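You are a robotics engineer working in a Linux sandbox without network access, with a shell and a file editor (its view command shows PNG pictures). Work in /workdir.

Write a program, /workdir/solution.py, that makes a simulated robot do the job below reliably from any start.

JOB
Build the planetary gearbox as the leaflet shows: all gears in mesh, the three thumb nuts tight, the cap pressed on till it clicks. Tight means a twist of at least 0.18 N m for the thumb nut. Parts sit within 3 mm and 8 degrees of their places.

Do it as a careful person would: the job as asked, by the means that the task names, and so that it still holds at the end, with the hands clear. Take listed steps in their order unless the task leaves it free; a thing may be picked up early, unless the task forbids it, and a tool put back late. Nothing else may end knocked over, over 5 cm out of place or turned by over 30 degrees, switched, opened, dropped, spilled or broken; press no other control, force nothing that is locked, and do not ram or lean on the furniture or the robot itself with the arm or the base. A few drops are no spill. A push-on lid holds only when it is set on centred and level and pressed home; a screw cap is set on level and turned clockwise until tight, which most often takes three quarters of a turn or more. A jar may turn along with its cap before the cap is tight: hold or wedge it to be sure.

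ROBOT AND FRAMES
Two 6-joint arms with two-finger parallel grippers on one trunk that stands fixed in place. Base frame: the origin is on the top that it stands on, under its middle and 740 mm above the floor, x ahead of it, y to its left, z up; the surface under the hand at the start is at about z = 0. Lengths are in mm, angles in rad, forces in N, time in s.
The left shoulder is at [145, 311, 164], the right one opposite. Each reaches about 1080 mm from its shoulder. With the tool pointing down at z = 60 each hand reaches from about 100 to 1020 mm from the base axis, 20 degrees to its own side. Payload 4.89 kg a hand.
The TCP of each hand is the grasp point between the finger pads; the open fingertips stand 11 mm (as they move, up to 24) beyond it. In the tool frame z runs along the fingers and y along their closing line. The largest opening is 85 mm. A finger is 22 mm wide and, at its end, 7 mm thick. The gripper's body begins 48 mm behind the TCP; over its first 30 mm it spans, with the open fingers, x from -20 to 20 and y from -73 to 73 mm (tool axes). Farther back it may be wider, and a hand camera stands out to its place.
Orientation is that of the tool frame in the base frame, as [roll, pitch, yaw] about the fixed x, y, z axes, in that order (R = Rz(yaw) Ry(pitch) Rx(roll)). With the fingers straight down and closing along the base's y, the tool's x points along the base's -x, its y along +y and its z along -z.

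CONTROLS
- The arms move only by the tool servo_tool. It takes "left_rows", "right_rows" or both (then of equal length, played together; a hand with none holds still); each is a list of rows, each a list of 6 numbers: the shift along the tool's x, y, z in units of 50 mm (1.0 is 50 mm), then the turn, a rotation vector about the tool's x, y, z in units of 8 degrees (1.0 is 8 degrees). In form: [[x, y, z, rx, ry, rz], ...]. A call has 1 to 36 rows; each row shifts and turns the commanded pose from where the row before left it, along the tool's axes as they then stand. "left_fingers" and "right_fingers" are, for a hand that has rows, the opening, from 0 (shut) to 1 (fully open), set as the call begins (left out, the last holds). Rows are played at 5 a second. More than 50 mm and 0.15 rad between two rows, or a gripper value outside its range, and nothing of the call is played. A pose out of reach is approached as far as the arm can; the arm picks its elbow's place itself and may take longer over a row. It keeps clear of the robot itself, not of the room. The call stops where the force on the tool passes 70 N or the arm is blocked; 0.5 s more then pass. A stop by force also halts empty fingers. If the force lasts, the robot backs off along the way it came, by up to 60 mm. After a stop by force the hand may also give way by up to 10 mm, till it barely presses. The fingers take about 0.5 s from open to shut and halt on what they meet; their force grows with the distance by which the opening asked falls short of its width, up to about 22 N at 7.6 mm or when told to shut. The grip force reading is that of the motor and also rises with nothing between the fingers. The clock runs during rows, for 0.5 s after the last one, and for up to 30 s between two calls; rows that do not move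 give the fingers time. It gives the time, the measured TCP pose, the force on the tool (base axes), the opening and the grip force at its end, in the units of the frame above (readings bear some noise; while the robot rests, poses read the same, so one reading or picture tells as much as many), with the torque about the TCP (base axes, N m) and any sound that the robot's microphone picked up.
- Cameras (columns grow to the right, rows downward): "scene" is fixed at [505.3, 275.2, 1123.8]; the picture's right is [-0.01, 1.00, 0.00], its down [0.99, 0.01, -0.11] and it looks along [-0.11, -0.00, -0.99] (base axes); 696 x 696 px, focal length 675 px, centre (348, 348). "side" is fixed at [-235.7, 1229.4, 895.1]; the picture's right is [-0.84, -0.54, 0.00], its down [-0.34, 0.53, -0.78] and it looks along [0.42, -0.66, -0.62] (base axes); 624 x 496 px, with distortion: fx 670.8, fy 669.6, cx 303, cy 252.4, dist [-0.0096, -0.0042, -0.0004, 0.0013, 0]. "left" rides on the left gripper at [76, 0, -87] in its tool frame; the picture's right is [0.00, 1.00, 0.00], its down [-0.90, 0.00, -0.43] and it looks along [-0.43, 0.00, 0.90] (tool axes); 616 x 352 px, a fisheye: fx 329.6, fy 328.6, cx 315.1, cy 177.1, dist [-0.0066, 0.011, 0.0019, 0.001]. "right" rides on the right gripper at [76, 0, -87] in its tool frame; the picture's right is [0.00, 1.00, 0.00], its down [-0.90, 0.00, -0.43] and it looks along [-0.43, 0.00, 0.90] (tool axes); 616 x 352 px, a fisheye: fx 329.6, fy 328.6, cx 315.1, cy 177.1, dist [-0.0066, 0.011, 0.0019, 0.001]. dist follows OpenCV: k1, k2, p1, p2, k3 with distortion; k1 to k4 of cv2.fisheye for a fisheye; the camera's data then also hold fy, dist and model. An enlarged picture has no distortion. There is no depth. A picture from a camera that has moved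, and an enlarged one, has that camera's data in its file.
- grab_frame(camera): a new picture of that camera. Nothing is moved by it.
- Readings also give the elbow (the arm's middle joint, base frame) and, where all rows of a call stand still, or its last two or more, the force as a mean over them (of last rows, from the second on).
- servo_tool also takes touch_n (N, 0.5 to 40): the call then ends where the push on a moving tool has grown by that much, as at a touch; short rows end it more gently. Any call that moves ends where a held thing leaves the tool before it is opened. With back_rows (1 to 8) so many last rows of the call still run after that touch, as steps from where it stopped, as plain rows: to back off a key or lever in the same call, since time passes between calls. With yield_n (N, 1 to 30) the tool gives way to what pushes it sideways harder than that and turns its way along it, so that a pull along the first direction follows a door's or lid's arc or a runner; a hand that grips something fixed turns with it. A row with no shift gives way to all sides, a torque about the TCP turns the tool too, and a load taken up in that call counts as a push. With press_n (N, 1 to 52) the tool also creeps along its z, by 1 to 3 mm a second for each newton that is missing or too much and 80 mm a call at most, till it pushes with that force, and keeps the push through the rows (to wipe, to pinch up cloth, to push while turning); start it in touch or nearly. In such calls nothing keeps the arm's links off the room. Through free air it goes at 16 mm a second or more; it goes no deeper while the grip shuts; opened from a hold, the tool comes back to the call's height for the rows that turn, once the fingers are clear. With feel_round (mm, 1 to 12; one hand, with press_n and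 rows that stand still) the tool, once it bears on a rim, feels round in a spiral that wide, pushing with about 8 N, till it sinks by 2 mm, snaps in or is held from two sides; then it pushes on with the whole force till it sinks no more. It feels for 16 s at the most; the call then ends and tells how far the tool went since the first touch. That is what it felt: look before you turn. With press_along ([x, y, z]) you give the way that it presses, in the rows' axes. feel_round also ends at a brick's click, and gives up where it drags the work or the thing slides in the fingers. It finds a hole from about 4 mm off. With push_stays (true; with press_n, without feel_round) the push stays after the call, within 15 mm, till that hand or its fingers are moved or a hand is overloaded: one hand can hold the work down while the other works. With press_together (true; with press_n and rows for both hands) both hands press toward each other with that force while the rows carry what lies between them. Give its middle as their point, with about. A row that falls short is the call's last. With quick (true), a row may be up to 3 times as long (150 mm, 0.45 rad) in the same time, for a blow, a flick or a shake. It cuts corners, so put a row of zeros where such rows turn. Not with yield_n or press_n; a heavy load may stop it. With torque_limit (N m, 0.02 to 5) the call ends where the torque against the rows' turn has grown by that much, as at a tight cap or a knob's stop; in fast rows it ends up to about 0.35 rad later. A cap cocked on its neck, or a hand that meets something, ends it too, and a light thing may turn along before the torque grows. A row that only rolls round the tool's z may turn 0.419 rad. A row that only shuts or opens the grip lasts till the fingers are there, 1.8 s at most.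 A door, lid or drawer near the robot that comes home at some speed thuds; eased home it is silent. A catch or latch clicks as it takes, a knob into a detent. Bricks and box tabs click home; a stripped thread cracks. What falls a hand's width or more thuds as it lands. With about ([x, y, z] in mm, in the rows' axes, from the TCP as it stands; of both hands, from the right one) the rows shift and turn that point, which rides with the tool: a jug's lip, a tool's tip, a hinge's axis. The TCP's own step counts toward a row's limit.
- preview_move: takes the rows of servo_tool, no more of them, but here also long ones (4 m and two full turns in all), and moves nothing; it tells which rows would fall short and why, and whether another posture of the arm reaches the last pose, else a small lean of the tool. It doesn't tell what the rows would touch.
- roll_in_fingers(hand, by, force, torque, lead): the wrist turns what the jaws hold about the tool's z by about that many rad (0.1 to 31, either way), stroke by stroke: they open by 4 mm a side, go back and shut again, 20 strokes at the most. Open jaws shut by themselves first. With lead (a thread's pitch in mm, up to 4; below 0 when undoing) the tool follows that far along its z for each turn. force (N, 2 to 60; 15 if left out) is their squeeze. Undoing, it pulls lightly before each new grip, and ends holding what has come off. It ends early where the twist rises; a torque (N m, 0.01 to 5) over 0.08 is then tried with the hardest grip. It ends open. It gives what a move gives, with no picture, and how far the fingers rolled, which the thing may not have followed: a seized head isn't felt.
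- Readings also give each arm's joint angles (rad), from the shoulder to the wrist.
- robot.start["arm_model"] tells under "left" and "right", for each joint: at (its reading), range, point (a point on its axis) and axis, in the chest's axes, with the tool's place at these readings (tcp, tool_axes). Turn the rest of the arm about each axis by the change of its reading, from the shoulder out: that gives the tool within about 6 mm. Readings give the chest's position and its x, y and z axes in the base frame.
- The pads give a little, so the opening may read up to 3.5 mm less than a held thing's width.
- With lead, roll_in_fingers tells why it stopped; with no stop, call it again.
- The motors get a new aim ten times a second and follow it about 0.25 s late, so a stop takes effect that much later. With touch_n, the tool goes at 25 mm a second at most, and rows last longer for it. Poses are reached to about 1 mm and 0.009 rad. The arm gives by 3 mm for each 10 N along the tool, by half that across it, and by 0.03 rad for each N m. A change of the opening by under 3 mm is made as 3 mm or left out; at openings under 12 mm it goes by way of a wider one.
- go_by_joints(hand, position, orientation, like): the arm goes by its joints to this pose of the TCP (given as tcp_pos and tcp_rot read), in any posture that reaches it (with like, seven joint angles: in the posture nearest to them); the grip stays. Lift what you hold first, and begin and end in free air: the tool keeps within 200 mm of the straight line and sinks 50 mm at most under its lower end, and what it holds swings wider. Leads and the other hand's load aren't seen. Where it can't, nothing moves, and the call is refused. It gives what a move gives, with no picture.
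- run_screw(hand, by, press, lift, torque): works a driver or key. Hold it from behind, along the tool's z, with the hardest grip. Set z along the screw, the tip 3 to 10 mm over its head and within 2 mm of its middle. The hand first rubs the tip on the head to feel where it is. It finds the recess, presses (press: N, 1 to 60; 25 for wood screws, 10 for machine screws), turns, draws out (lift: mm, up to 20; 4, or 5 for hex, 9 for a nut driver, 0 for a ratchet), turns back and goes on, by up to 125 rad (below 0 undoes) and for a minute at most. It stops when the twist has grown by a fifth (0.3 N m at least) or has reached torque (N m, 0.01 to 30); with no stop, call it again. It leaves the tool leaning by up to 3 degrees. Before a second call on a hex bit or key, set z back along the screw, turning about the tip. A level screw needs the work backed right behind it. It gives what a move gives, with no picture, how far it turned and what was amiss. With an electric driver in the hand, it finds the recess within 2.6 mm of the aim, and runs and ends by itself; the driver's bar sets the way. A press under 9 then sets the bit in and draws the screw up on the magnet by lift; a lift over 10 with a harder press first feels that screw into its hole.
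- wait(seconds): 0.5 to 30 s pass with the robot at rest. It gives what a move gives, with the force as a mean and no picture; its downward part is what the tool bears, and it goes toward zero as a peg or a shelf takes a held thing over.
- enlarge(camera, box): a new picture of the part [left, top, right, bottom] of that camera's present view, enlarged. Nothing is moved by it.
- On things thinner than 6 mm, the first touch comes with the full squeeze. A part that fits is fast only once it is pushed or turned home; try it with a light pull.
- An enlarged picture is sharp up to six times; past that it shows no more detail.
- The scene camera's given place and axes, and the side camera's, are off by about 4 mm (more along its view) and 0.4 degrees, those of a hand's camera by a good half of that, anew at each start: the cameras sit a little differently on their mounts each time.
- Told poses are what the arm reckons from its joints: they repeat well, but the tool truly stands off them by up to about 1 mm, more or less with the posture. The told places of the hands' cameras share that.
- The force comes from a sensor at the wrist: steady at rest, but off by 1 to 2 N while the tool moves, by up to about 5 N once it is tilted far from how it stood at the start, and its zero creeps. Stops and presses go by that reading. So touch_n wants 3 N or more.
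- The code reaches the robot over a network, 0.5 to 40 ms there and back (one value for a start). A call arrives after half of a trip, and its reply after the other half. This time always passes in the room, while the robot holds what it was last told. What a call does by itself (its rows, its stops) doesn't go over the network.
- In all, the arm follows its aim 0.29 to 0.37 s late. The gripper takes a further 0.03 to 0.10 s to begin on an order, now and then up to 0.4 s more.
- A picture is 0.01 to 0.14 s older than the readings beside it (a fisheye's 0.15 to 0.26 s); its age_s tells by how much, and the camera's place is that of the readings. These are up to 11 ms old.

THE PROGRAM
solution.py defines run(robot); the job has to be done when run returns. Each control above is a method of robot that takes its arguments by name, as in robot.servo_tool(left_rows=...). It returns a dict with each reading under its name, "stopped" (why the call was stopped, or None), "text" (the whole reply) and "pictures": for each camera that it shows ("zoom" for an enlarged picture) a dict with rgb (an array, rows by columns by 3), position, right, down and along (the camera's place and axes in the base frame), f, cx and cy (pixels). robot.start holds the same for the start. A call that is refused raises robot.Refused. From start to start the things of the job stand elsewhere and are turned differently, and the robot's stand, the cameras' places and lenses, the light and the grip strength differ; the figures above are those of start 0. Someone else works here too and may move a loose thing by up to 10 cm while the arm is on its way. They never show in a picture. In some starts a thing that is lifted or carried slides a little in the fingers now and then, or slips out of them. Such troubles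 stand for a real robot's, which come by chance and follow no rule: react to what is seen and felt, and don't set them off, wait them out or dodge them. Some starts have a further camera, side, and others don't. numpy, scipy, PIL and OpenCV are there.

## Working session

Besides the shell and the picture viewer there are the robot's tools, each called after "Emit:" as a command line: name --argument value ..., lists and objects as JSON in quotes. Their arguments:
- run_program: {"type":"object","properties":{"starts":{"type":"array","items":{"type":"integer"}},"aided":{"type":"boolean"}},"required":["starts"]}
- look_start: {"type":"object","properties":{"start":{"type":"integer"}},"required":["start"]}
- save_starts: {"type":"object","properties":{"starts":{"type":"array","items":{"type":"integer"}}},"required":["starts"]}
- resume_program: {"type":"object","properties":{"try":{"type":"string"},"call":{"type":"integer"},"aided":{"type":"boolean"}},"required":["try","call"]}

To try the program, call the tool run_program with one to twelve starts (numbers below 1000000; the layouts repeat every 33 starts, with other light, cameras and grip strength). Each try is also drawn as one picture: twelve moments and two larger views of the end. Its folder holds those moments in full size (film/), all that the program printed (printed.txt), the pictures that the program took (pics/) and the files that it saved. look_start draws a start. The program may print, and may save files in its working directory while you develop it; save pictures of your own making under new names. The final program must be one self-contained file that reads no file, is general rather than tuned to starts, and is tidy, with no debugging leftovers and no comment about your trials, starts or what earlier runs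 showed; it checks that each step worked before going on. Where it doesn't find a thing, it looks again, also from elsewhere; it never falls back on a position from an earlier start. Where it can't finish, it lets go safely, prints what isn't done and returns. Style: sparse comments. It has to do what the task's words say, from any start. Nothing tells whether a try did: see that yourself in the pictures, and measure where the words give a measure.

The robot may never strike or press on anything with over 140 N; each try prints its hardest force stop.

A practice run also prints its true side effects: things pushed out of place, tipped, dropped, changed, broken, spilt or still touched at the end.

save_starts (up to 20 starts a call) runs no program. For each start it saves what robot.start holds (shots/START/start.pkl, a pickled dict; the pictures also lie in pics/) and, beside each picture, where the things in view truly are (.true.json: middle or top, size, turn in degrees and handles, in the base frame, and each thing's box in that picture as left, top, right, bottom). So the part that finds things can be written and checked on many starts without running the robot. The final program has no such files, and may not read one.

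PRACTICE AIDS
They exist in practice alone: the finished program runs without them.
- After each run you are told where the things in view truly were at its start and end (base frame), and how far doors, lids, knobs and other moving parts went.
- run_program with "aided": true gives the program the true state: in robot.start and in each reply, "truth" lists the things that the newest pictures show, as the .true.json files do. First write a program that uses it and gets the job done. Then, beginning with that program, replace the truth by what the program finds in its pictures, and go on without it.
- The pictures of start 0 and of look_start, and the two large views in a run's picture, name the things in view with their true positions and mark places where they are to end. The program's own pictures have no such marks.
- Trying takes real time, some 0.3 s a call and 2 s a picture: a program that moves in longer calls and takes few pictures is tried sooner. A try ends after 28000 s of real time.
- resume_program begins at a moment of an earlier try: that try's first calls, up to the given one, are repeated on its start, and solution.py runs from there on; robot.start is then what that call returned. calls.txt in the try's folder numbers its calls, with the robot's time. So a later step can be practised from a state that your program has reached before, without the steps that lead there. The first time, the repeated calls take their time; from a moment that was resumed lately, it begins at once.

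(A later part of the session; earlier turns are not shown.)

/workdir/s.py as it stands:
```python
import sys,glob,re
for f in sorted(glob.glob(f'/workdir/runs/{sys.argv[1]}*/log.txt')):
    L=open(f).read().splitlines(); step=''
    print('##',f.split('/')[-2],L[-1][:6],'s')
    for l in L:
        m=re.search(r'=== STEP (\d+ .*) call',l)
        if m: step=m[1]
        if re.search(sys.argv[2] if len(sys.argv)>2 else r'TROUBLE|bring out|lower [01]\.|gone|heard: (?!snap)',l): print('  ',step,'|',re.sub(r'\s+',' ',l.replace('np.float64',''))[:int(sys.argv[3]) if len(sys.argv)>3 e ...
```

Emit:
run_program --starts '[38,104,105,112,113,114,115,116,117,118,119,120]'

```text
start 38: the program ran to its end; ended at 1338 s after 710 calls; force stops 0; side effects: none; picture: runs/030_start38/film.png
truly, at the start (base frame, mm): gearbox base middle [270.0, 50.0, 54.0], turned -90.0 degrees; ring gear middle [199.0, 220.0, 12.0], turned 26.0 degrees; ring gear middle [258.0, 408.0, 12.0], turned -32.0 degrees; output carrier middle [118.0, 67.0, 24.0], turned -94.0 degrees; middle carrier middle [324.0, -237.0, 20.0], turned -89.0 degrees; planet gear middle [327.0, -312.0, 9.0], turned -12.0 degrees; planet gear middle [89.0, -18.0, 9.0], turned 149.0 degrees; planet gear middle [265.0, -330.0, 9.0], turned 40.0 degrees; planet gear middle [385.0, 114.0, 9.0], turned -67.0 degrees; planet gear middle [161.0, -77.0, 9.0], turned -77.0 degrees; planet gear middle [193.0, -198.0, 9.0], turned 130.0 degrees; sun gear middle [285.0, -427.0, 28.0], turned 77.0 degrees; gearbox lid middle [375.0, 263.0, 8.0], turned 0.0 degrees; ball bearing middle [513.0, 469.0, 4.0], turned 6.0 degrees; ball bearing middle [489.0, 407.0, 4.0], turned 28.0 degrees; gearbox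 crank middle [275.0, -69.0, 16.0], turned -163.0 degrees
truly, at the end (base frame, mm): gearbox base middle [270.0, 49.0, 54.0], turned -91.0 degrees; ring gear middle [262.0, 43.0, 59.0], turned 149.0 degrees; ring gear middle [272.0, 49.0, 83.0], turned -92.0 degrees; output carrier middle [258.0, 49.0, 45.0], turned -90.0 degrees; middle carrier middle [270.0, 43.0, 72.0], turned 31.0 degrees; planet gear middle [236.0, 49.0, 61.0], turned 133.0 degrees; planet gear middle [281.0, 24.0, 85.0], turned -82.0 degrees; planet gear middle [280.0, 75.0, 85.0], turned -82.0 degrees; planet gear middle [281.0, 75.0, 61.0], turned -48.0 degrees; planet gear middle [280.0, 23.0, 61.0], turned -168.0 degrees; planet gear middle [236.0, 49.0, 85.0], turned 68.0 degrees; sun gear middle [265.0, 49.0, 104.0], turned 39.0 degrees; gearbox lid middle [262.0, 55.0, 102.0], turned 28.0 degrees; ball bearing middle [266.0, 49.0, 109.0], turned -101.0 degrees; ball bearing middle [265.0, 49.0, 43.0], turned -91.0 degrees; gearbox crank middle [268.0, 34.0, 128.0], turned -82.0 degrees

start 104: the program ran to its end; ended at 1381 s after 743 calls; force stops 0; side effects: none; picture: runs/030_start104/film.png
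truly, at the start (base frame, mm): gearbox base middle [270.0, 50.0, 54.0], turned -90.0 degrees; ring gear middle [199.0, 220.0, 12.0], turned 26.0 degrees; ring gear middle [258.0, 408.0, 12.0], turned -32.0 degrees; output carrier middle [118.0, 67.0, 24.0], turned -94.0 degrees; middle carrier middle [324.0, -237.0, 20.0], turned -89.0 degrees; planet gear middle [327.0, -312.0, 9.0], turned -12.0 degrees; planet gear middle [89.0, -18.0, 9.0], turned 149.0 degrees; planet gear middle [265.0, -330.0, 9.0], turned 40.0 degrees; planet gear middle [385.0, 114.0, 9.0], turned -67.0 degrees; planet gear middle [161.0, -77.0, 9.0], turned -77.0 degrees; planet gear middle [193.0, -198.0, 9.0], turned 130.0 degrees; sun gear middle [285.0, -427.0, 28.0], turned 77.0 degrees; gearbox lid middle [375.0, 263.0, 8.0], turned 0.0 degrees; ball bearing middle [513.0, 469.0, 4.0], turned 6.0 degrees; ball bearing middle [489.0, 407.0, 4.0], turned 28.0 degrees; gearbox crank middle [275.0, -69.0, 16.0], turned -163.0 degrees
truly, at the end (base frame, mm): gearbox base middle [277.0, 52.0, 54.0], turned -95.0 degrees; ring gear middle [267.0, 47.0, 59.0], turned 145.0 degrees; ring gear middle [278.0, 52.0, 83.0], turned -95.0 degrees; output carrier middle [264.0, 52.0, 45.0], turned -94.0 degrees; middle carrier middle [275.0, 58.0, 72.0], turned 147.0 degrees; planet gear middle [241.0, 54.0, 61.0], turned -51.0 degrees; planet gear middle [241.0, 54.0, 85.0], turned 157.0 degrees; planet gear middle [287.0, 78.0, 85.0], turned -83.0 degrees; planet gear middle [288.0, 76.0, 61.0], turned -51.0 degrees; planet gear middle [284.0, 25.0, 61.0], turned -170.0 degrees; planet gear middle [285.0, 26.0, 85.0], turned -143.0 degrees; sun gear middle [271.0, 52.0, 104.0], turned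 154.0 degrees; gearbox lid middle [278.0, 52.0, 102.0], turned -95.0 degrees; ball bearing middle [271.0, 52.0, 109.0], turned 30.0 degrees; ball bearing middle [271.0, 52.0, 43.0], turned -122.0 degrees; gearbox crank middle [272.0, 36.0, 128.0], turned -86.0 degrees

start 105: the program ran to its end; ended at 1246 s after 661 calls; force stops 0; side effects: none; picture: runs/030_start105/film.png
truly, at the start (base frame, mm): gearbox base middle [312.0, -97.0, 54.0], turned 94.0 degrees; ring gear middle [143.0, 33.0, 12.0], turned -3.0 degrees; ring gear middle [620.0, 226.0, 12.0], turned -97.0 degrees; output carrier middle [396.0, -296.0, 24.0], turned 176.0 degrees; middle carrier middle [404.0, -579.0, 20.0], turned 107.0 degrees; planet gear middle [173.0, -104.0, 9.0], turned -119.0 degrees; planet gear middle [364.0, -381.0, 9.0], turned 8.0 degrees; planet gear middle [225.0, -230.0, 9.0], turned -138.0 degrees; planet gear middle [445.0, -414.0, 9.0], turned 92.0 degrees; planet gear middle [297.0, -390.0, 9.0], turned -60.0 degrees; planet gear middle [540.0, -453.0, 9.0], turned -118.0 degrees; sun gear middle [302.0, -272.0, 28.0], turned 112.0 degrees; gearbox lid middle [354.0, 93.0, 8.0], turned -43.0 degrees; ball bearing middle [244.0, 280.0, 4.0], turned -161.0 degrees; ball bearing middle [265.0, 221.0, 4.0], turned -95.0 degrees; gearbox crank middle [471.0, -358.0, 16.0], turned -175.0 degrees
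truly, at the end (base frame, mm): gearbox base middle [311.0, -94.0, 54.0], turned 93.0 degrees; ring gear middle [319.0, -87.0, 59.0], turned -27.0 degrees; ring gear middle [320.0, -99.0, 83.0], turned -147.0 degrees; output carrier middle [324.0, -93.0, 45.0], turned 93.0 degrees; middle carrier middle [312.0, -87.0, 72.0], turned -146.0 degrees; planet gear middle [301.0, -68.0, 61.0], turned -13.0 degrees; planet gear middle [346.0, -91.0, 61.0], turned -13.0 degrees; planet gear middle [346.0, -91.0, 85.0], turned 14.0 degrees; planet gear middle [303.0, -119.0, 61.0], turned 137.0 degrees; planet gear middle [299.0, -68.0, 85.0], turned 46.0 degrees; planet gear middle [304.0, -119.0, 85.0], turned -75.0 degrees; sun gear middle [317.0, -93.0, 104.0], turned 159.0 degrees; gearbox lid middle [319.0, -87.0, 102.0], turned -27.0 degrees; ball bearing middle [316.0, -93.0, 109.0], turned -101.0 degrees; ball bearing middle [316.0, -93.0, 43.0], turned -32.0 degrees; gearbox crank middle [314.0, -76.0, 128.0], turned 100.0 degrees

start 112: the program ran to its end; ended at 1324 s after 722 calls; force stops 0; side effects: none; picture: runs/030_start112/film.png
truly, at the start (base frame, mm): gearbox base middle [323.0, 46.0, 54.0], turned -91.0 degrees; ring gear middle [161.0, 275.0, 12.0], turned 1.0 degrees; ring gear middle [282.0, 420.0, 12.0], turned -1.0 degrees; output carrier middle [482.0, 60.0, 24.0], turned 144.0 degrees; middle carrier middle [359.0, -290.0, 20.0], turned -147.0 degrees; planet gear middle [104.0, 107.0, 9.0], turned -10.0 degrees; planet gear middle [116.0, -48.0, 9.0], turned 173.0 degrees; planet gear middle [510.0, -163.0, 9.0], turned 31.0 degrees; planet gear middle [183.0, 79.0, 9.0], turned 162.0 degrees; planet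 gear middle [123.0, -217.0, 9.0], turned 74.0 degrees; planet gear middle [185.0, 4.0, 9.0], turned 0.0 degrees; sun gear middle [452.0, -99.0, 28.0], turned -26.0 degrees; gearbox lid middle [464.0, 283.0, 8.0], turned -52.0 degrees; ball bearing middle [519.0, 411.0, 4.0], turned -3.0 degrees; ball bearing middle [473.0, 460.0, 4.0], turned 41.0 degrees; gearbox crank middle [514.0, -279.0, 16.0], turned 104.0 degrees
truly, at the end (base frame, mm): gearbox base middle [322.0, 47.0, 54.0], turned -91.0 degrees; ring gear middle [313.0, 53.0, 83.0], turned 29.0 degrees; ring gear middle [313.0, 41.0, 59.0], turned 149.0 degrees; output carrier middle [321.0, 40.0, 45.0], turned 29.0 degrees; middle carrier middle [310.0, 47.0, 72.0], turned -90.0 degrees; planet gear middle [332.0, 21.0, 61.0], turned 71.0 degrees; planet gear middle [287.0, 47.0, 85.0], turned -50.0 degrees; planet gear middle [332.0, 21.0, 85.0], turned -81.0 degrees; planet gear middle [333.0, 73.0, 61.0], turned 15.0 degrees; planet gear middle [332.0, 73.0, 85.0], turned 104.0 degrees; planet gear middle [287.0, 47.0, 61.0], turned -15.0 degrees; sun gear middle [317.0, 47.0, 104.0], turned -86.0 degrees; gearbox lid middle [314.0, 53.0, 102.0], turned 29.0 degrees; ball bearing middle [317.0, 47.0, 43.0], turned 43.0 degrees; ball bearing middle [317.0, 47.0, 109.0], turned -156.0 degrees; gearbox crank middle [319.0, 31.0, 128.0], turned -85.0 degrees

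start 113: the program ran to its end; ended at 1280 s after 656 calls; force stops 0; side effects: none; picture: runs/030_start113/film.png
truly, at the start (base frame, mm): gearbox base middle [390.0, 19.0, 54.0], turned 152.0 degrees; ring gear middle [188.0, 137.0, 12.0], turned -155.0 degrees; ring gear middle [193.0, 302.0, 12.0], turned 89.0 degrees; output carrier middle [597.0, -298.0, 24.0], turned 78.0 degrees; middle carrier middle [268.0, -256.0, 20.0], turned 5.0 degrees; planet gear middle [94.0, -90.0, 9.0], turned 130.0 degrees; planet gear middle [460.0, -200.0, 9.0], turned 80.0 degrees; planet gear middle [133.0, -202.0, 9.0], turned -132.0 degrees; planet gear middle [125.0, -21.0, 9.0], turned -171.0 degrees; planet gear middle [345.0, -373.0, 9.0], turned -36.0 degrees; planet gear middle [371.0, -262.0, 9.0], turned 42.0 degrees; sun gear middle [247.0, -132.0, 28.0], turned 83.0 degrees; gearbox lid middle [448.0, 256.0, 8.0], turned -44.0 degrees; ball bearing middle [312.0, 191.0, 4.0], turned -161.0 degrees; ball bearing middle [293.0, 388.0, 4.0], turned 156.0 degrees; gearbox crank middle [545.0, -404.0, 16.0], turned 40.0 degrees
truly, at the end (base frame, mm): gearbox base middle [390.0, 20.0, 54.0], turned 152.0 degrees; ring gear middle [389.0, 19.0, 59.0], turned 152.0 degrees; ring gear middle [389.0, 30.0, 83.0], turned 31.0 degrees; output carrier middle [396.0, 32.0, 45.0], turned 152.0 degrees; middle carrier middle [397.0, 18.0, 72.0], turned 30.0 degrees; planet gear middle [408.0, 51.0, 85.0], turned -160.0 degrees; planet gear middle [363.0, 25.0, 85.0], turned 51.0 degrees; planet gear middle [408.0, -1.0, 85.0], turned -40.0 degrees; planet gear middle [407.0, 51.0, 61.0], turned -133.0 degrees; planet gear middle [363.0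, 24.0, 61.0], turned -71.0 degrees; planet gear middle [409.0, -1.0, 61.0], turned 137.0 degrees; sun gear middle [393.0, 25.0, 104.0], turned -96.0 degrees; gearbox lid middle [389.0, 30.0, 102.0], turned 31.0 degrees; ball bearing middle [393.0, 25.0, 43.0], turned 140.0 degrees; ball bearing middle [392.0, 25.0, 109.0], turned -67.0 degrees; gearbox crank middle [379.0, 34.0, 128.0], turned 145.0 degrees

start 114: the program ran to its end; ended at 1173 s after 649 calls; force stops 0; side effects: none; picture: runs/030_start114/film.png
truly, at the start (base frame, mm): gearbox base middle [278.0, 145.0, 54.0], turned -88.0 degrees; ring gear middle [223.0, 304.0, 12.0], turned -89.0 degrees; ring gear middle [263.0, 471.0, 12.0], turned -158.0 degrees; output carrier middle [215.0, -257.0, 24.0], turned -95.0 degrees; middle carrier middle [418.0, -285.0, 20.0], turned 72.0 degrees; planet gear middle [425.0, 204.0, 9.0], turned 69.0 degrees; planet gear middle [397.0, 28.0, 9.0], turned 125.0 degrees; planet gear middle [108.0, 152.0, 9.0], turned -89.0 degrees; planet gear middle [127.0, -42.0, 9.0], turned -107.0 degrees; planet gear middle [60.0, 91.0, 9.0], turned -158.0 degrees; planet gear middle [497.0, -82.0, 9.0], turned 40.0 degrees; sun gear middle [119.0, -186.0, 28.0], turned 2.0 degrees; gearbox lid middle [396.0, 306.0, 8.0], turned 87.0 degrees; ball bearing middle [442.0, 427.0, 4.0], turned -116.0 degrees; ball bearing middle [488.0, 512.0, 4.0], turned 99.0 degrees; gearbox crank middle [248.0, 6.0, 16.0], turned 94.0 degrees
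truly, at the end (base frame, mm): gearbox base middle [280.0, 145.0, 54.0], turned -88.0 degrees; ring gear middle [272.0, 139.0, 83.0], turned 152.0 degrees; ring gear middle [272.0, 151.0, 59.0], turned 32.0 degrees; output carrier middle [279.0, 151.0, 45.0], turned 153.0 degrees; middle carrier middle [279.0, 151.0, 72.0], turned 153.0 degrees; planet gear middle [245.0, 143.0, 61.0], turned 16.0 degrees; planet gear middle [292.0, 119.0, 85.0], turned -135.0 degrees; planet gear middle [291.0, 119.0, 61.0], turned 16.0 degrees; planet gear middle [246.0, 143.0, 85.0], turned -137.0 degrees; planet gear middle [289.0, 171.0, 61.0], turned 48.0 degrees; planet gear middle [289.0, 171.0, 85.0], turned -134.0 degrees; sun gear middle [275.0, 144.0, 104.0], turned 158.0 degrees; gearbox lid middle [282.0, 145.0, 102.0], turned -88.0 degrees; ball bearing middle [275.0, 144.0, 43.0], turned 82.0 degrees; ball bearing middle [275.0, 144.0, 109.0], turned -109.0 degrees; gearbox crank middle [278.0, 128.0, 128.0], turned -81.0 degrees

start 115: the program ran to its end; ended at 1270 s after 648 calls; force stops 0; side effects: none; picture: runs/030_start115/film.png
truly, at the start (base frame, mm): gearbox base middle [300.0, -9.0, 54.0], turned -97.0 degrees; ring gear middle [104.0, 125.0, 12.0], turned -82.0 degrees; ring gear middle [237.0, 330.0, 12.0], turned 57.0 degrees; output carrier middle [448.0, 82.0, 24.0], turned -13.0 degrees; middle carrier middle [336.0, -274.0, 20.0], turned -133.0 degrees; planet gear middle [508.0, -12.0, 9.0], turned -18.0 degrees; planet gear middle [224.0, -427.0, 9.0], turned 156.0 degrees; planet gear middle [135.0, 0.0, 9.0], turned -93.0 degrees; planet gear middle [459.0, -447.0, 9.0], turned -131.0 degrees; planet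 gear middle [423.0, -337.0, 9.0], turned 74.0 degrees; planet gear middle [489.0, -201.0, 9.0], turned -115.0 degrees; sun gear middle [213.0, -147.0, 28.0], turned -159.0 degrees; gearbox lid middle [583.0, 296.0, 8.0], turned -178.0 degrees; ball bearing middle [413.0, 366.0, 4.0], turned -93.0 degrees; ball bearing middle [325.0, 192.0, 4.0], turned -36.0 degrees; gearbox crank middle [32.0, -235.0, 16.0], turned 52.0 degrees
truly, at the end (base frame, mm): gearbox base middle [300.0, -9.0, 54.0], turned -97.0 degrees; ring gear middle [292.0, -2.0, 59.0], turned 23.0 degrees; ring gear middle [292.0, -2.0, 83.0], turned 23.0 degrees; output carrier middle [300.0, -2.0, 45.0], turned 143.0 degrees; middle carrier middle [288.0, -8.0, 72.0], turned -96.0 degrees; planet gear middle [307.0, -36.0, 85.0], turned 95.0 degrees; planet gear middle [313.0, 16.0, 85.0], turned 6.0 degrees; planet gear middle [313.0, 16.0, 61.0], turned 97.0 degrees; planet gear middle [265.0, -5.0, 61.0], turned -173.0 degrees; planet gear middle [307.0, -36.0, 61.0], turned 157.0 degrees; planet gear middle [265.0, -5.0, 85.0], turned -115.0 degrees; sun gear middle [295.0, -8.0, 104.0], turned -154.0 degrees; gearbox lid middle [292.0, -2.0, 102.0], turned 23.0 degrees; ball bearing middle [295.0, -9.0, 109.0], turned 48.0 degrees; ball bearing middle [295.0, -9.0, 43.0], turned -162.0 degrees; gearbox crank middle [294.0, -25.0, 128.0], turned -94.0 degrees

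start 116: the program ran to its end; ended at 1401 s after 705 calls; force stops 0; side effects: none; picture: runs/030_start116/film.png
truly, at the start (base frame, mm): gearbox base middle [205.0, 98.0, 54.0], turned -92.0 degrees; ring gear middle [197.0, 256.0, 12.0], turned -92.0 degrees; ring gear middle [272.0, 458.0, 12.0], turned 72.0 degrees; output carrier middle [358.0, 127.0, 24.0], turned 24.0 degrees; middle carrier middle [477.0, -242.0, 20.0], turned 9.0 degrees; planet gear middle [82.0, -123.0, 9.0], turned -108.0 degrees; planet gear middle [292.0, -118.0, 9.0], turned 95.0 degrees; planet gear middle [331.0, 46.0, 9.0], turned -126.0 degrees; planet gear middle [505.0, -34.0, 9.0], turned 104.0 degrees; planet gear middle [499.0, -111.0, 9.0], turned 83.0 degrees; planet gear middle [416.0, -155.0, 9.0], turned -79.0 degrees; sun gear middle [387.0, -310.0, 28.0], turned 118.0 degrees; gearbox lid middle [461.0, 279.0, 8.0], turned -20.0 degrees; ball bearing middle [471.0, 428.0, 4.0], turned -170.0 degrees; ball bearing middle [400.0, 528.0, 4.0], turned 143.0 degrees; gearbox crank middle [195.0, -231.0, 16.0], turned 26.0 degrees
truly, at the end (base frame, mm): gearbox base middle [204.0, 100.0, 54.0], turned -95.0 degrees; ring gear middle [196.0, 107.0, 83.0], turned 25.0 degrees; ring gear middle [206.0, 100.0, 59.0], turned -95.0 degrees; output carrier middle [192.0, 100.0, 45.0], turned -92.0 degrees; middle carrier middle [192.0, 100.0, 72.0], turned -84.0 degrees; planet gear middle [213.0, 74.0, 61.0], turned 155.0 degrees; planet gear middle [169.0, 101.0, 61.0], turned 64.0 degrees; planet gear middle [215.0, 126.0, 61.0], turned -85.0 degrees; planet gear middle [211.0, 128.0, 85.0], turned -102.0 degrees; planet gear middle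 [169.0, 97.0, 85.0], turned -163.0 degrees; planet gear middle [217.0, 76.0, 85.0], turned 168.0 degrees; sun gear middle [199.0, 100.0, 104.0], turned -141.0 degrees; gearbox lid middle [196.0, 106.0, 102.0], turned 25.0 degrees; ball bearing middle [199.0, 100.0, 43.0], turned 68.0 degrees; ball bearing middle [199.0, 100.0, 109.0], turned -82.0 degrees; gearbox crank middle [202.0, 84.0, 128.0], turned -80.0 degrees

start 117: the program ran to its end; ended at 1216 s after 647 calls; force stops 0; side effects: none; picture: runs/030_start117/film.png
truly, at the start (base frame, mm): gearbox base middle [342.0, 190.0, 54.0], turned -66.0 degrees; ring gear middle [231.0, 384.0, 12.0], turned -92.0 degrees; ring gear middle [198.0, 563.0, 12.0], turned -1.0 degrees; output carrier middle [305.0, 11.0, 24.0], turned -28.0 degrees; middle carrier middle [500.0, -183.0, 20.0], turned 91.0 degrees; planet gear middle [170.0, 129.0, 9.0], turned -172.0 degrees; planet gear middle [85.0, -202.0, 9.0], turned -145.0 degrees; planet gear middle [95.0, -118.0, 9.0], turned 98.0 degrees; planet gear middle [509.0, -87.0, 9.0], turned 105.0 degrees; planet gear middle [161.0, -47.0, 9.0], turned -13.0 degrees; planet gear middle [509.0, -8.0, 9.0], turned -54.0 degrees; sun gear middle [134.0, 50.0, 28.0], turned 94.0 degrees; gearbox lid middle [396.0, 398.0, 8.0], turned -20.0 degrees; ball bearing middle [396.0, 606.0, 4.0], turned 131.0 degrees; ball bearing middle [563.0, 581.0, 4.0], turned -121.0 degrees; gearbox crank middle [270.0, -179.0, 16.0], turned -158.0 degrees
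truly, at the end (base frame, mm): gearbox base middle [343.0, 189.0, 54.0], turned -66.0 degrees; ring gear middle [344.0, 190.0, 59.0], turned -66.0 degrees; ring gear middle [338.0, 181.0, 83.0], turned 173.0 degrees; output carrier middle [332.0, 184.0, 45.0], turned -66.0 degrees; middle carrier middle [340.0, 195.0, 72.0], turned 175.0 degrees; planet gear middle [342.0, 217.0, 61.0], turned -110.0 degrees; planet gear middle [363.0, 170.0, 85.0], turned 156.0 degrees; planet gear middle [363.0, 170.0, 61.0], turned 37.0 degrees; planet gear middle [342.0, 217.0, 85.0], turned 157.0 degrees; planet gear middle [311.0, 175.0, 61.0], turned 157.0 degrees; planet gear middle [312.0, 175.0, 85.0], turned 126.0 degrees; sun gear middle [339.0, 187.0, 104.0], turned -2.0 degrees; gearbox lid middle [338.0, 181.0, 102.0], turned 174.0 degrees; ball bearing middle [338.0, 187.0, 43.0], turned -57.0 degrees; ball bearing middle [339.0, 187.0, 109.0], turned -101.0 degrees; gearbox crank middle [346.0, 173.0, 128.0], turned -63.0 degrees

start 118: the program ran to its end; ended at 1198 s after 635 calls; force stops 0; side effects: none; picture: runs/030_start118/film.png
truly, at the start (base frame, mm): gearbox base middle [356.0, -67.0, 54.0], turned 27.0 degrees; ring gear middle [144.0, -40.0, 12.0], turned -61.0 degrees; ring gear middle [113.0, 181.0, 12.0], turned 166.0 degrees; output carrier middle [568.0, -398.0, 24.0], turned -90.0 degrees; middle carrier middle [429.0, -365.0, 20.0], turned 7.0 degrees; planet gear middle [503.0, -159.0, 9.0], turned 46.0 degrees; planet gear middle [253.0, -442.0, 9.0], turned -146.0 degrees; planet gear middle [168.0, -264.0, 9.0], turned -147.0 degrees; planet gear middle [254.0, -264.0, 9.0], turned -130.0 degrees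; planet gear middle [420.0, -545.0, 9.0], turned -63.0 degrees; planet gear middle [450.0, -285.0, 9.0], turned 35.0 degrees; sun gear middle [483.0, -218.0, 28.0], turned 97.0 degrees; gearbox lid middle [326.0, 198.0, 8.0], turned 133.0 degrees; ball bearing middle [353.0, 323.0, 4.0], turned -11.0 degrees; ball bearing middle [455.0, 150.0, 4.0], turned 105.0 degrees; gearbox crank middle [333.0, -454.0, 16.0], turned -179.0 degrees
truly, at the end (base frame, mm): gearbox base middle [356.0, -67.0, 54.0], turned 27.0 degrees; ring gear middle [354.0, -77.0, 59.0], turned 147.0 degrees; ring gear middle [365.0, -72.0, 83.0], turned -93.0 degrees; output carrier middle [362.0, -78.0, 45.0], turned 26.0 degrees; middle carrier middle [361.0, -78.0, 72.0], turned 23.0 degrees; planet gear middle [329.0, -68.0, 85.0], turned 19.0 degrees; planet gear middle [370.0, -99.0, 85.0], turned 139.0 degrees; planet gear middle [375.0, -47.0, 61.0], turned -107.0 degrees; planet gear middle [376.0, -47.0, 85.0], turned 77.0 degrees; planet gear middle [328.0, -69.0, 61.0], turned -76.0 degrees; planet gear middle [371.0, -98.0, 61.0], turned 134.0 degrees; sun gear middle [358.0, -71.0, 104.0], turned -106.0 degrees; gearbox lid middle [365.0, -71.0, 102.0], turned -93.0 degrees; ball bearing middle [358.0, -71.0, 109.0], turned -165.0 degrees; ball bearing middle [358.0, -71.0, 43.0], turned 101.0 degrees; gearbox crank middle [374.0, -67.0, 128.0], turned 14.0 degrees

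start 119: the program ran to its end; ended at 1338 s after 707 calls; force stops 0; side effects: none; picture: runs/030_start119/film.png
truly, at the start (base frame, mm): gearbox base middle [318.0, 25.0, 54.0], turned -9.0 degrees; ring gear middle [292.0, 185.0, 12.0], turned -90.0 degrees; ring gear middle [109.0, 220.0, 12.0], turned -173.0 degrees; output carrier middle [474.0, -109.0, 24.0], turned -148.0 degrees; middle carrier middle [275.0, -197.0, 20.0], turned 141.0 degrees; planet gear middle [106.0, -17.0, 9.0], turned 41.0 degrees; planet gear middle [155.0, -183.0, 9.0], turned 51.0 degrees; planet gear middle [397.0, -325.0, 9.0], turned 21.0 degrees; planet gear middle [516.0, -366.0, 9.0], turned 4.0 degrees; planet gear middle [489.0, 60.0, 9.0], turned -3.0 degrees; planet gear middle [504.0, -260.0, 9.0], turned -138.0 degrees; sun gear middle [279.0, -422.0, 28.0], turned -21.0 degrees; gearbox lid middle [433.0, 208.0, 8.0], turned 1.0 degrees; ball bearing middle [439.0, 363.0, 4.0], turned 2.0 degrees; ball bearing middle [499.0, 328.0, 4.0], turned 142.0 degrees; gearbox crank middle [192.0, -435.0, 16.0], turned 166.0 degrees
truly, at the end (base frame, mm): gearbox base middle [316.0, 24.0, 54.0], turned -10.0 degrees; ring gear middle [320.0, 14.0, 59.0], turned -130.0 degrees; ring gear middle [308.0, 17.0, 83.0], turned 110.0 degrees; output carrier middle [309.0, 24.0, 45.0], turned -129.0 degrees; middle carrier middle [313.0, 12.0, 72.0], turned -9.0 degrees; planet gear middle [310.0, -10.0, 61.0], turned 125.0 degrees; planet gear middle [291.0, 38.0, 85.0], turned 154.0 degrees; planet gear middle [292.0, 38.0, 61.0], turned -55.0 degrees; planet gear middle [343.0, 30.0, 61.0], turned -176.0 degrees; planet gear middle [342.0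, 30.0, 85.0], turned -146.0 degrees; planet gear middle [310.0, -10.0, 85.0], turned 95.0 degrees; sun gear middle [314.0, 19.0, 104.0], turned -127.0 degrees; gearbox lid middle [315.0, 25.0, 102.0], turned -10.0 degrees; ball bearing middle [315.0, 19.0, 43.0], turned -37.0 degrees; ball bearing middle [314.0, 19.0, 108.0], turned 65.0 degrees; gearbox crank middle [330.0, 17.0, 128.0], turned -6.0 degrees

start 120: the program ran to its end; ended at 1176 s after 636 calls; force stops 0; side effects: none; picture: runs/030_start120/film.png
truly, at the start (base frame, mm): gearbox base middle [323.0, 220.0, 54.0], turned 169.0 degrees; ring gear middle [292.0, 385.0, 12.0], turned -90.0 degrees; ring gear middle [234.0, 548.0, 12.0], turned -92.0 degrees; output carrier middle [479.0, 44.0, 24.0], turned -13.0 degrees; middle carrier middle [133.0, 189.0, 20.0], turned 126.0 degrees; planet gear middle [237.0, -237.0, 9.0], turned -85.0 degrees; planet gear middle [574.0, -34.0, 9.0], turned -29.0 degrees; planet gear middle [327.0, -147.0, 9.0], turned 106.0 degrees; planet gear middle [505.0, 125.0, 9.0], turned -84.0 degrees; planet gear middle [166.0, 52.0, 9.0], turned 135.0 degrees; planet gear middle [120.0, -182.0, 9.0], turned -141.0 degrees; sun gear middle [89.0, 71.0, 28.0], turned -86.0 degrees; gearbox lid middle [461.0, 409.0, 8.0], turned -34.0 degrees; ball bearing middle [470.0, 549.0, 4.0], turned -38.0 degrees; ball bearing middle [557.0, 574.0, 4.0], turned 148.0 degrees; gearbox crank middle [423.0, -170.0, 16.0], turned 99.0 degrees
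truly, at the end (base frame, mm): gearbox base middle [318.0, 218.0, 54.0], turned 164.0 degrees; ring gear middle [314.0, 228.0, 59.0], turned 44.0 degrees; ring gear middle [314.0, 228.0, 83.0], turned 45.0 degrees; output carrier middle [321.0, 230.0, 45.0], turned 164.0 degrees; middle carrier middle [325.0, 218.0, 72.0], turned 45.0 degrees; planet gear middle [327.0, 252.0, 85.0], turned -31.0 degrees; planet gear middle [290.0, 215.0, 85.0], turned -62.0 degrees; planet gear middle [340.0, 202.0, 85.0], turned -151.0 degrees; planet gear middle [327.0, 251.0, 61.0], turned -2.0 degrees; planet gear middle [340.0, 201.0, 61.0], turned -120.0 degrees; planet gear middle [290.0, 216.0, 61.0], turned 28.0 degrees; sun gear middle [319.0, 223.0, 104.0], turned 106.0 degrees; gearbox lid middle [318.0, 216.0, 102.0], turned 164.0 degrees; ball bearing middle [319.0, 223.0, 43.0], turned -82.0 degrees; ball bearing middle [319.0, 223.0, 109.0], turned 87.0 degrees; gearbox crank middle [304.0, 227.0, 128.0], turned 166.0 degrees
```

```bash
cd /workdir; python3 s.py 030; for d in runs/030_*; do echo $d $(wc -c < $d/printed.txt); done
```

```text
## 030_start104  3573  s
   0 bearing |  404 TROUBLE the left arm did not get there: stopped in row 31 (left hand): the held thing left the tool; the commanded pose is now the measured one
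   0 bearing |  458 TROUBLE the bearing has been moved
   0 bearing |  524 TROUBLE the bearing is not seated
   0 bearing |  528 bring out bearing left 0.14 tilt 13.57 16.0 [2.2 2.2 5.16]
   13 bearing |  1596 bring out bearing left 0.29 tilt 0.0 32.0 [0. 5.31 8.04]
   17 crank |  3272 bring out crank right 0.08 tilt 0.0 0.0 [36. 0. 11.84]
## 030_start105  3371  s
   0 bearing |  409 lower 0.8 left [0.03 0.16 0.15]
   11 sun |  1270 gone sun [ 299.07 -272.76 -0. ]
   11 sun |  1279 TROUBLE the sun has been moved
   18 cap |  3048 bring out cap left 0.38 tilt 0.0 16.0 [-0.76 -2.85 5.42]
## 030_start112  3635  s
   0 bearing |  354 bring out bearing left 0.15 tilt 0.0 16.0 [2.69 1.55 5.16]
   0 bearing |  463 lower 0.8 left [ 0.56 -0.39 1.04]
   5 planet |  842 TROUBLE the planet is not where it was seen
   12 lid |  1599 lower 0.8 left [-0.12 -0.28 1.07]
   13 bearing |  1612 bring out bearing left 0.24 tilt 0.0 16.0 [0.8 3. 3.56]
   14 nut |  2138 TROUBLE the nut is not seated
## 030_start113  3156  s
   2 ring |  534 TROUBLE the ring could not be lifted: stopped in row 7 (left hand): the held thing left the tool; the commanded pose is now the measured one
   4 planet |  765 play right 36 {} [279.4 -37.3 161.6] err [-49.45 -14.28 0.46] F [-0.6 -0.9 0. ] w 0.0 stopped in row 31 (right hand): the held thing left the too
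   4 planet |  765 TROUBLE the right arm did not get there: stopped in row 31 (right hand): the held thing left the tool; the commanded pose is now the measured one
   11 sun |  1496 lower 0.8 left [-0.32 0.78 -0.54]
## 030_start114  3059  s
   10 planet |  1145 TROUBLE the planet is not where it was seen
   11 sun |  1233 TROUBLE the right arm cannot make room
   11 sun |  1243 TROUBLE the left arm did not get there: out of reach
   11 sun |  1247 TROUBLE the right arm cannot make room
   11 sun |  1249 TROUBLE the right arm cannot make room
   11 sun |  1253 TROUBLE the left arm did not get there: out of reach
   11 sun |  1255 TROUBLE the right arm cannot make room
   11 sun |  1255 TROUBLE the right arm cannot make room
   11 sun |  1258 TROUBLE the right arm cannot make room
   11 sun |  1263 TROUBLE the left arm did not get there: out of reach
   11 sun |  1265 TROUBLE the right arm cannot make room
   11 sun |  1268 TROUBLE the left arm did not get there: out of reach
## 030_start115  3137  s
   12 lid |  1262 bring out lid left 0.2 tilt 0.0 16.0 [3.2 0.86 8.44]
## 030_start116  3574  s
   4 planet |  717 play left 36 {} [319.3 56.4 158.7] err [ 94.71 -60.27 -0.67] F [ 0.4 0. -0.1] w 0.0 stopped in row 11 (left hand): the held thing left the tool; 
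   4 planet |  717 TROUBLE the left arm did not get there: stopped in row 11 (left hand): the held thing left the tool; the commanded pose is now the measured one
   5 planet |  902 lower 0.8 left [ 0.61 -0.51 4.19]
   5 planet |  928 lower 1.2 left [0.11 0.29 2.99]
   5 planet |  950 lower 1.8 left [-0.59 0.79 1.39]
   13 bearing |  1588 bring out bearing left 0.28 tilt 0.0 16.0 [-0.8 3. 5.16]
   14 nut |  2146 TROUBLE the nut is not seated
## 030_start117  3201  s
   7 ring |  904 bring out ring left 0.07 tilt 0.0 16.0 [ 21.69 -43.48 11.67]
## 030_start118  3121  s
   4 planet |  764 lower 0.8 left [-0.85 0.41 -1.39]
   9 planet |  1122 TROUBLE the right arm has no clear way
   9 planet |  1123 TROUBLE the right arm has no clear way
## 030_start119  3446  s
   0 bearing |  326 TROUBLE the bearing is not where it was seen
   13 bearing |  1386 bring out bearing left 0.49 tilt 0.0 32.0 [0. 5.31 8.04]
   15 nut |  2349 TROUBLE the nut is not seated
   17 crank |  3040 bring out crank right 0.2 tilt 0.0 32.0 [ 5.08 -0. 8.62]
## 030_start120  2947  s
   13 bearing |  1395 bring out bearing left 0.19 tilt 0.0 16.0 [2.2 2.2 5.16]
## 030_start38  3407  s
   0 bearing |  352 bring out bearing left 0.14 tilt 0.0 16.0 [3. 0.8 3.56]
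   0 bearing |  413 gone cap [486.35 402.12 -0.01]
   8 planet |  1146 lower 0.8 left [-0.21 -0.31 -0.49]
   13 bearing |  1485 bring out bearing left 0.29 tilt 0.0 32.0 [1.38 5.13 8.04]
   17 crank |  2896 bring out crank right 0.08 tilt 0.0 0.0 [36. 0. 11.84]
   17 crank |  2976 TROUBLE the crank has been moved
   17 crank |  2986 bring out crank right 2.56 tilt 91.4 90.0 [36.82 3.05 19. ]
   17 crank |  3045 TROUBLE the crank is stuck on something
   17 crank |  3050 bring out crank right 1.32 tilt 94.21 90.0 [36. 3.16 19. ]
runs/030_start104 0
runs/030_start105 0
runs/030_start112 0
runs/030_start113 0
runs/030_start114 0
runs/030_start115 0
runs/030_start116 0
runs/030_start117 0
runs/030_start118 0
runs/030_start119 0
runs/030_start120 0
runs/030_start38 0
```

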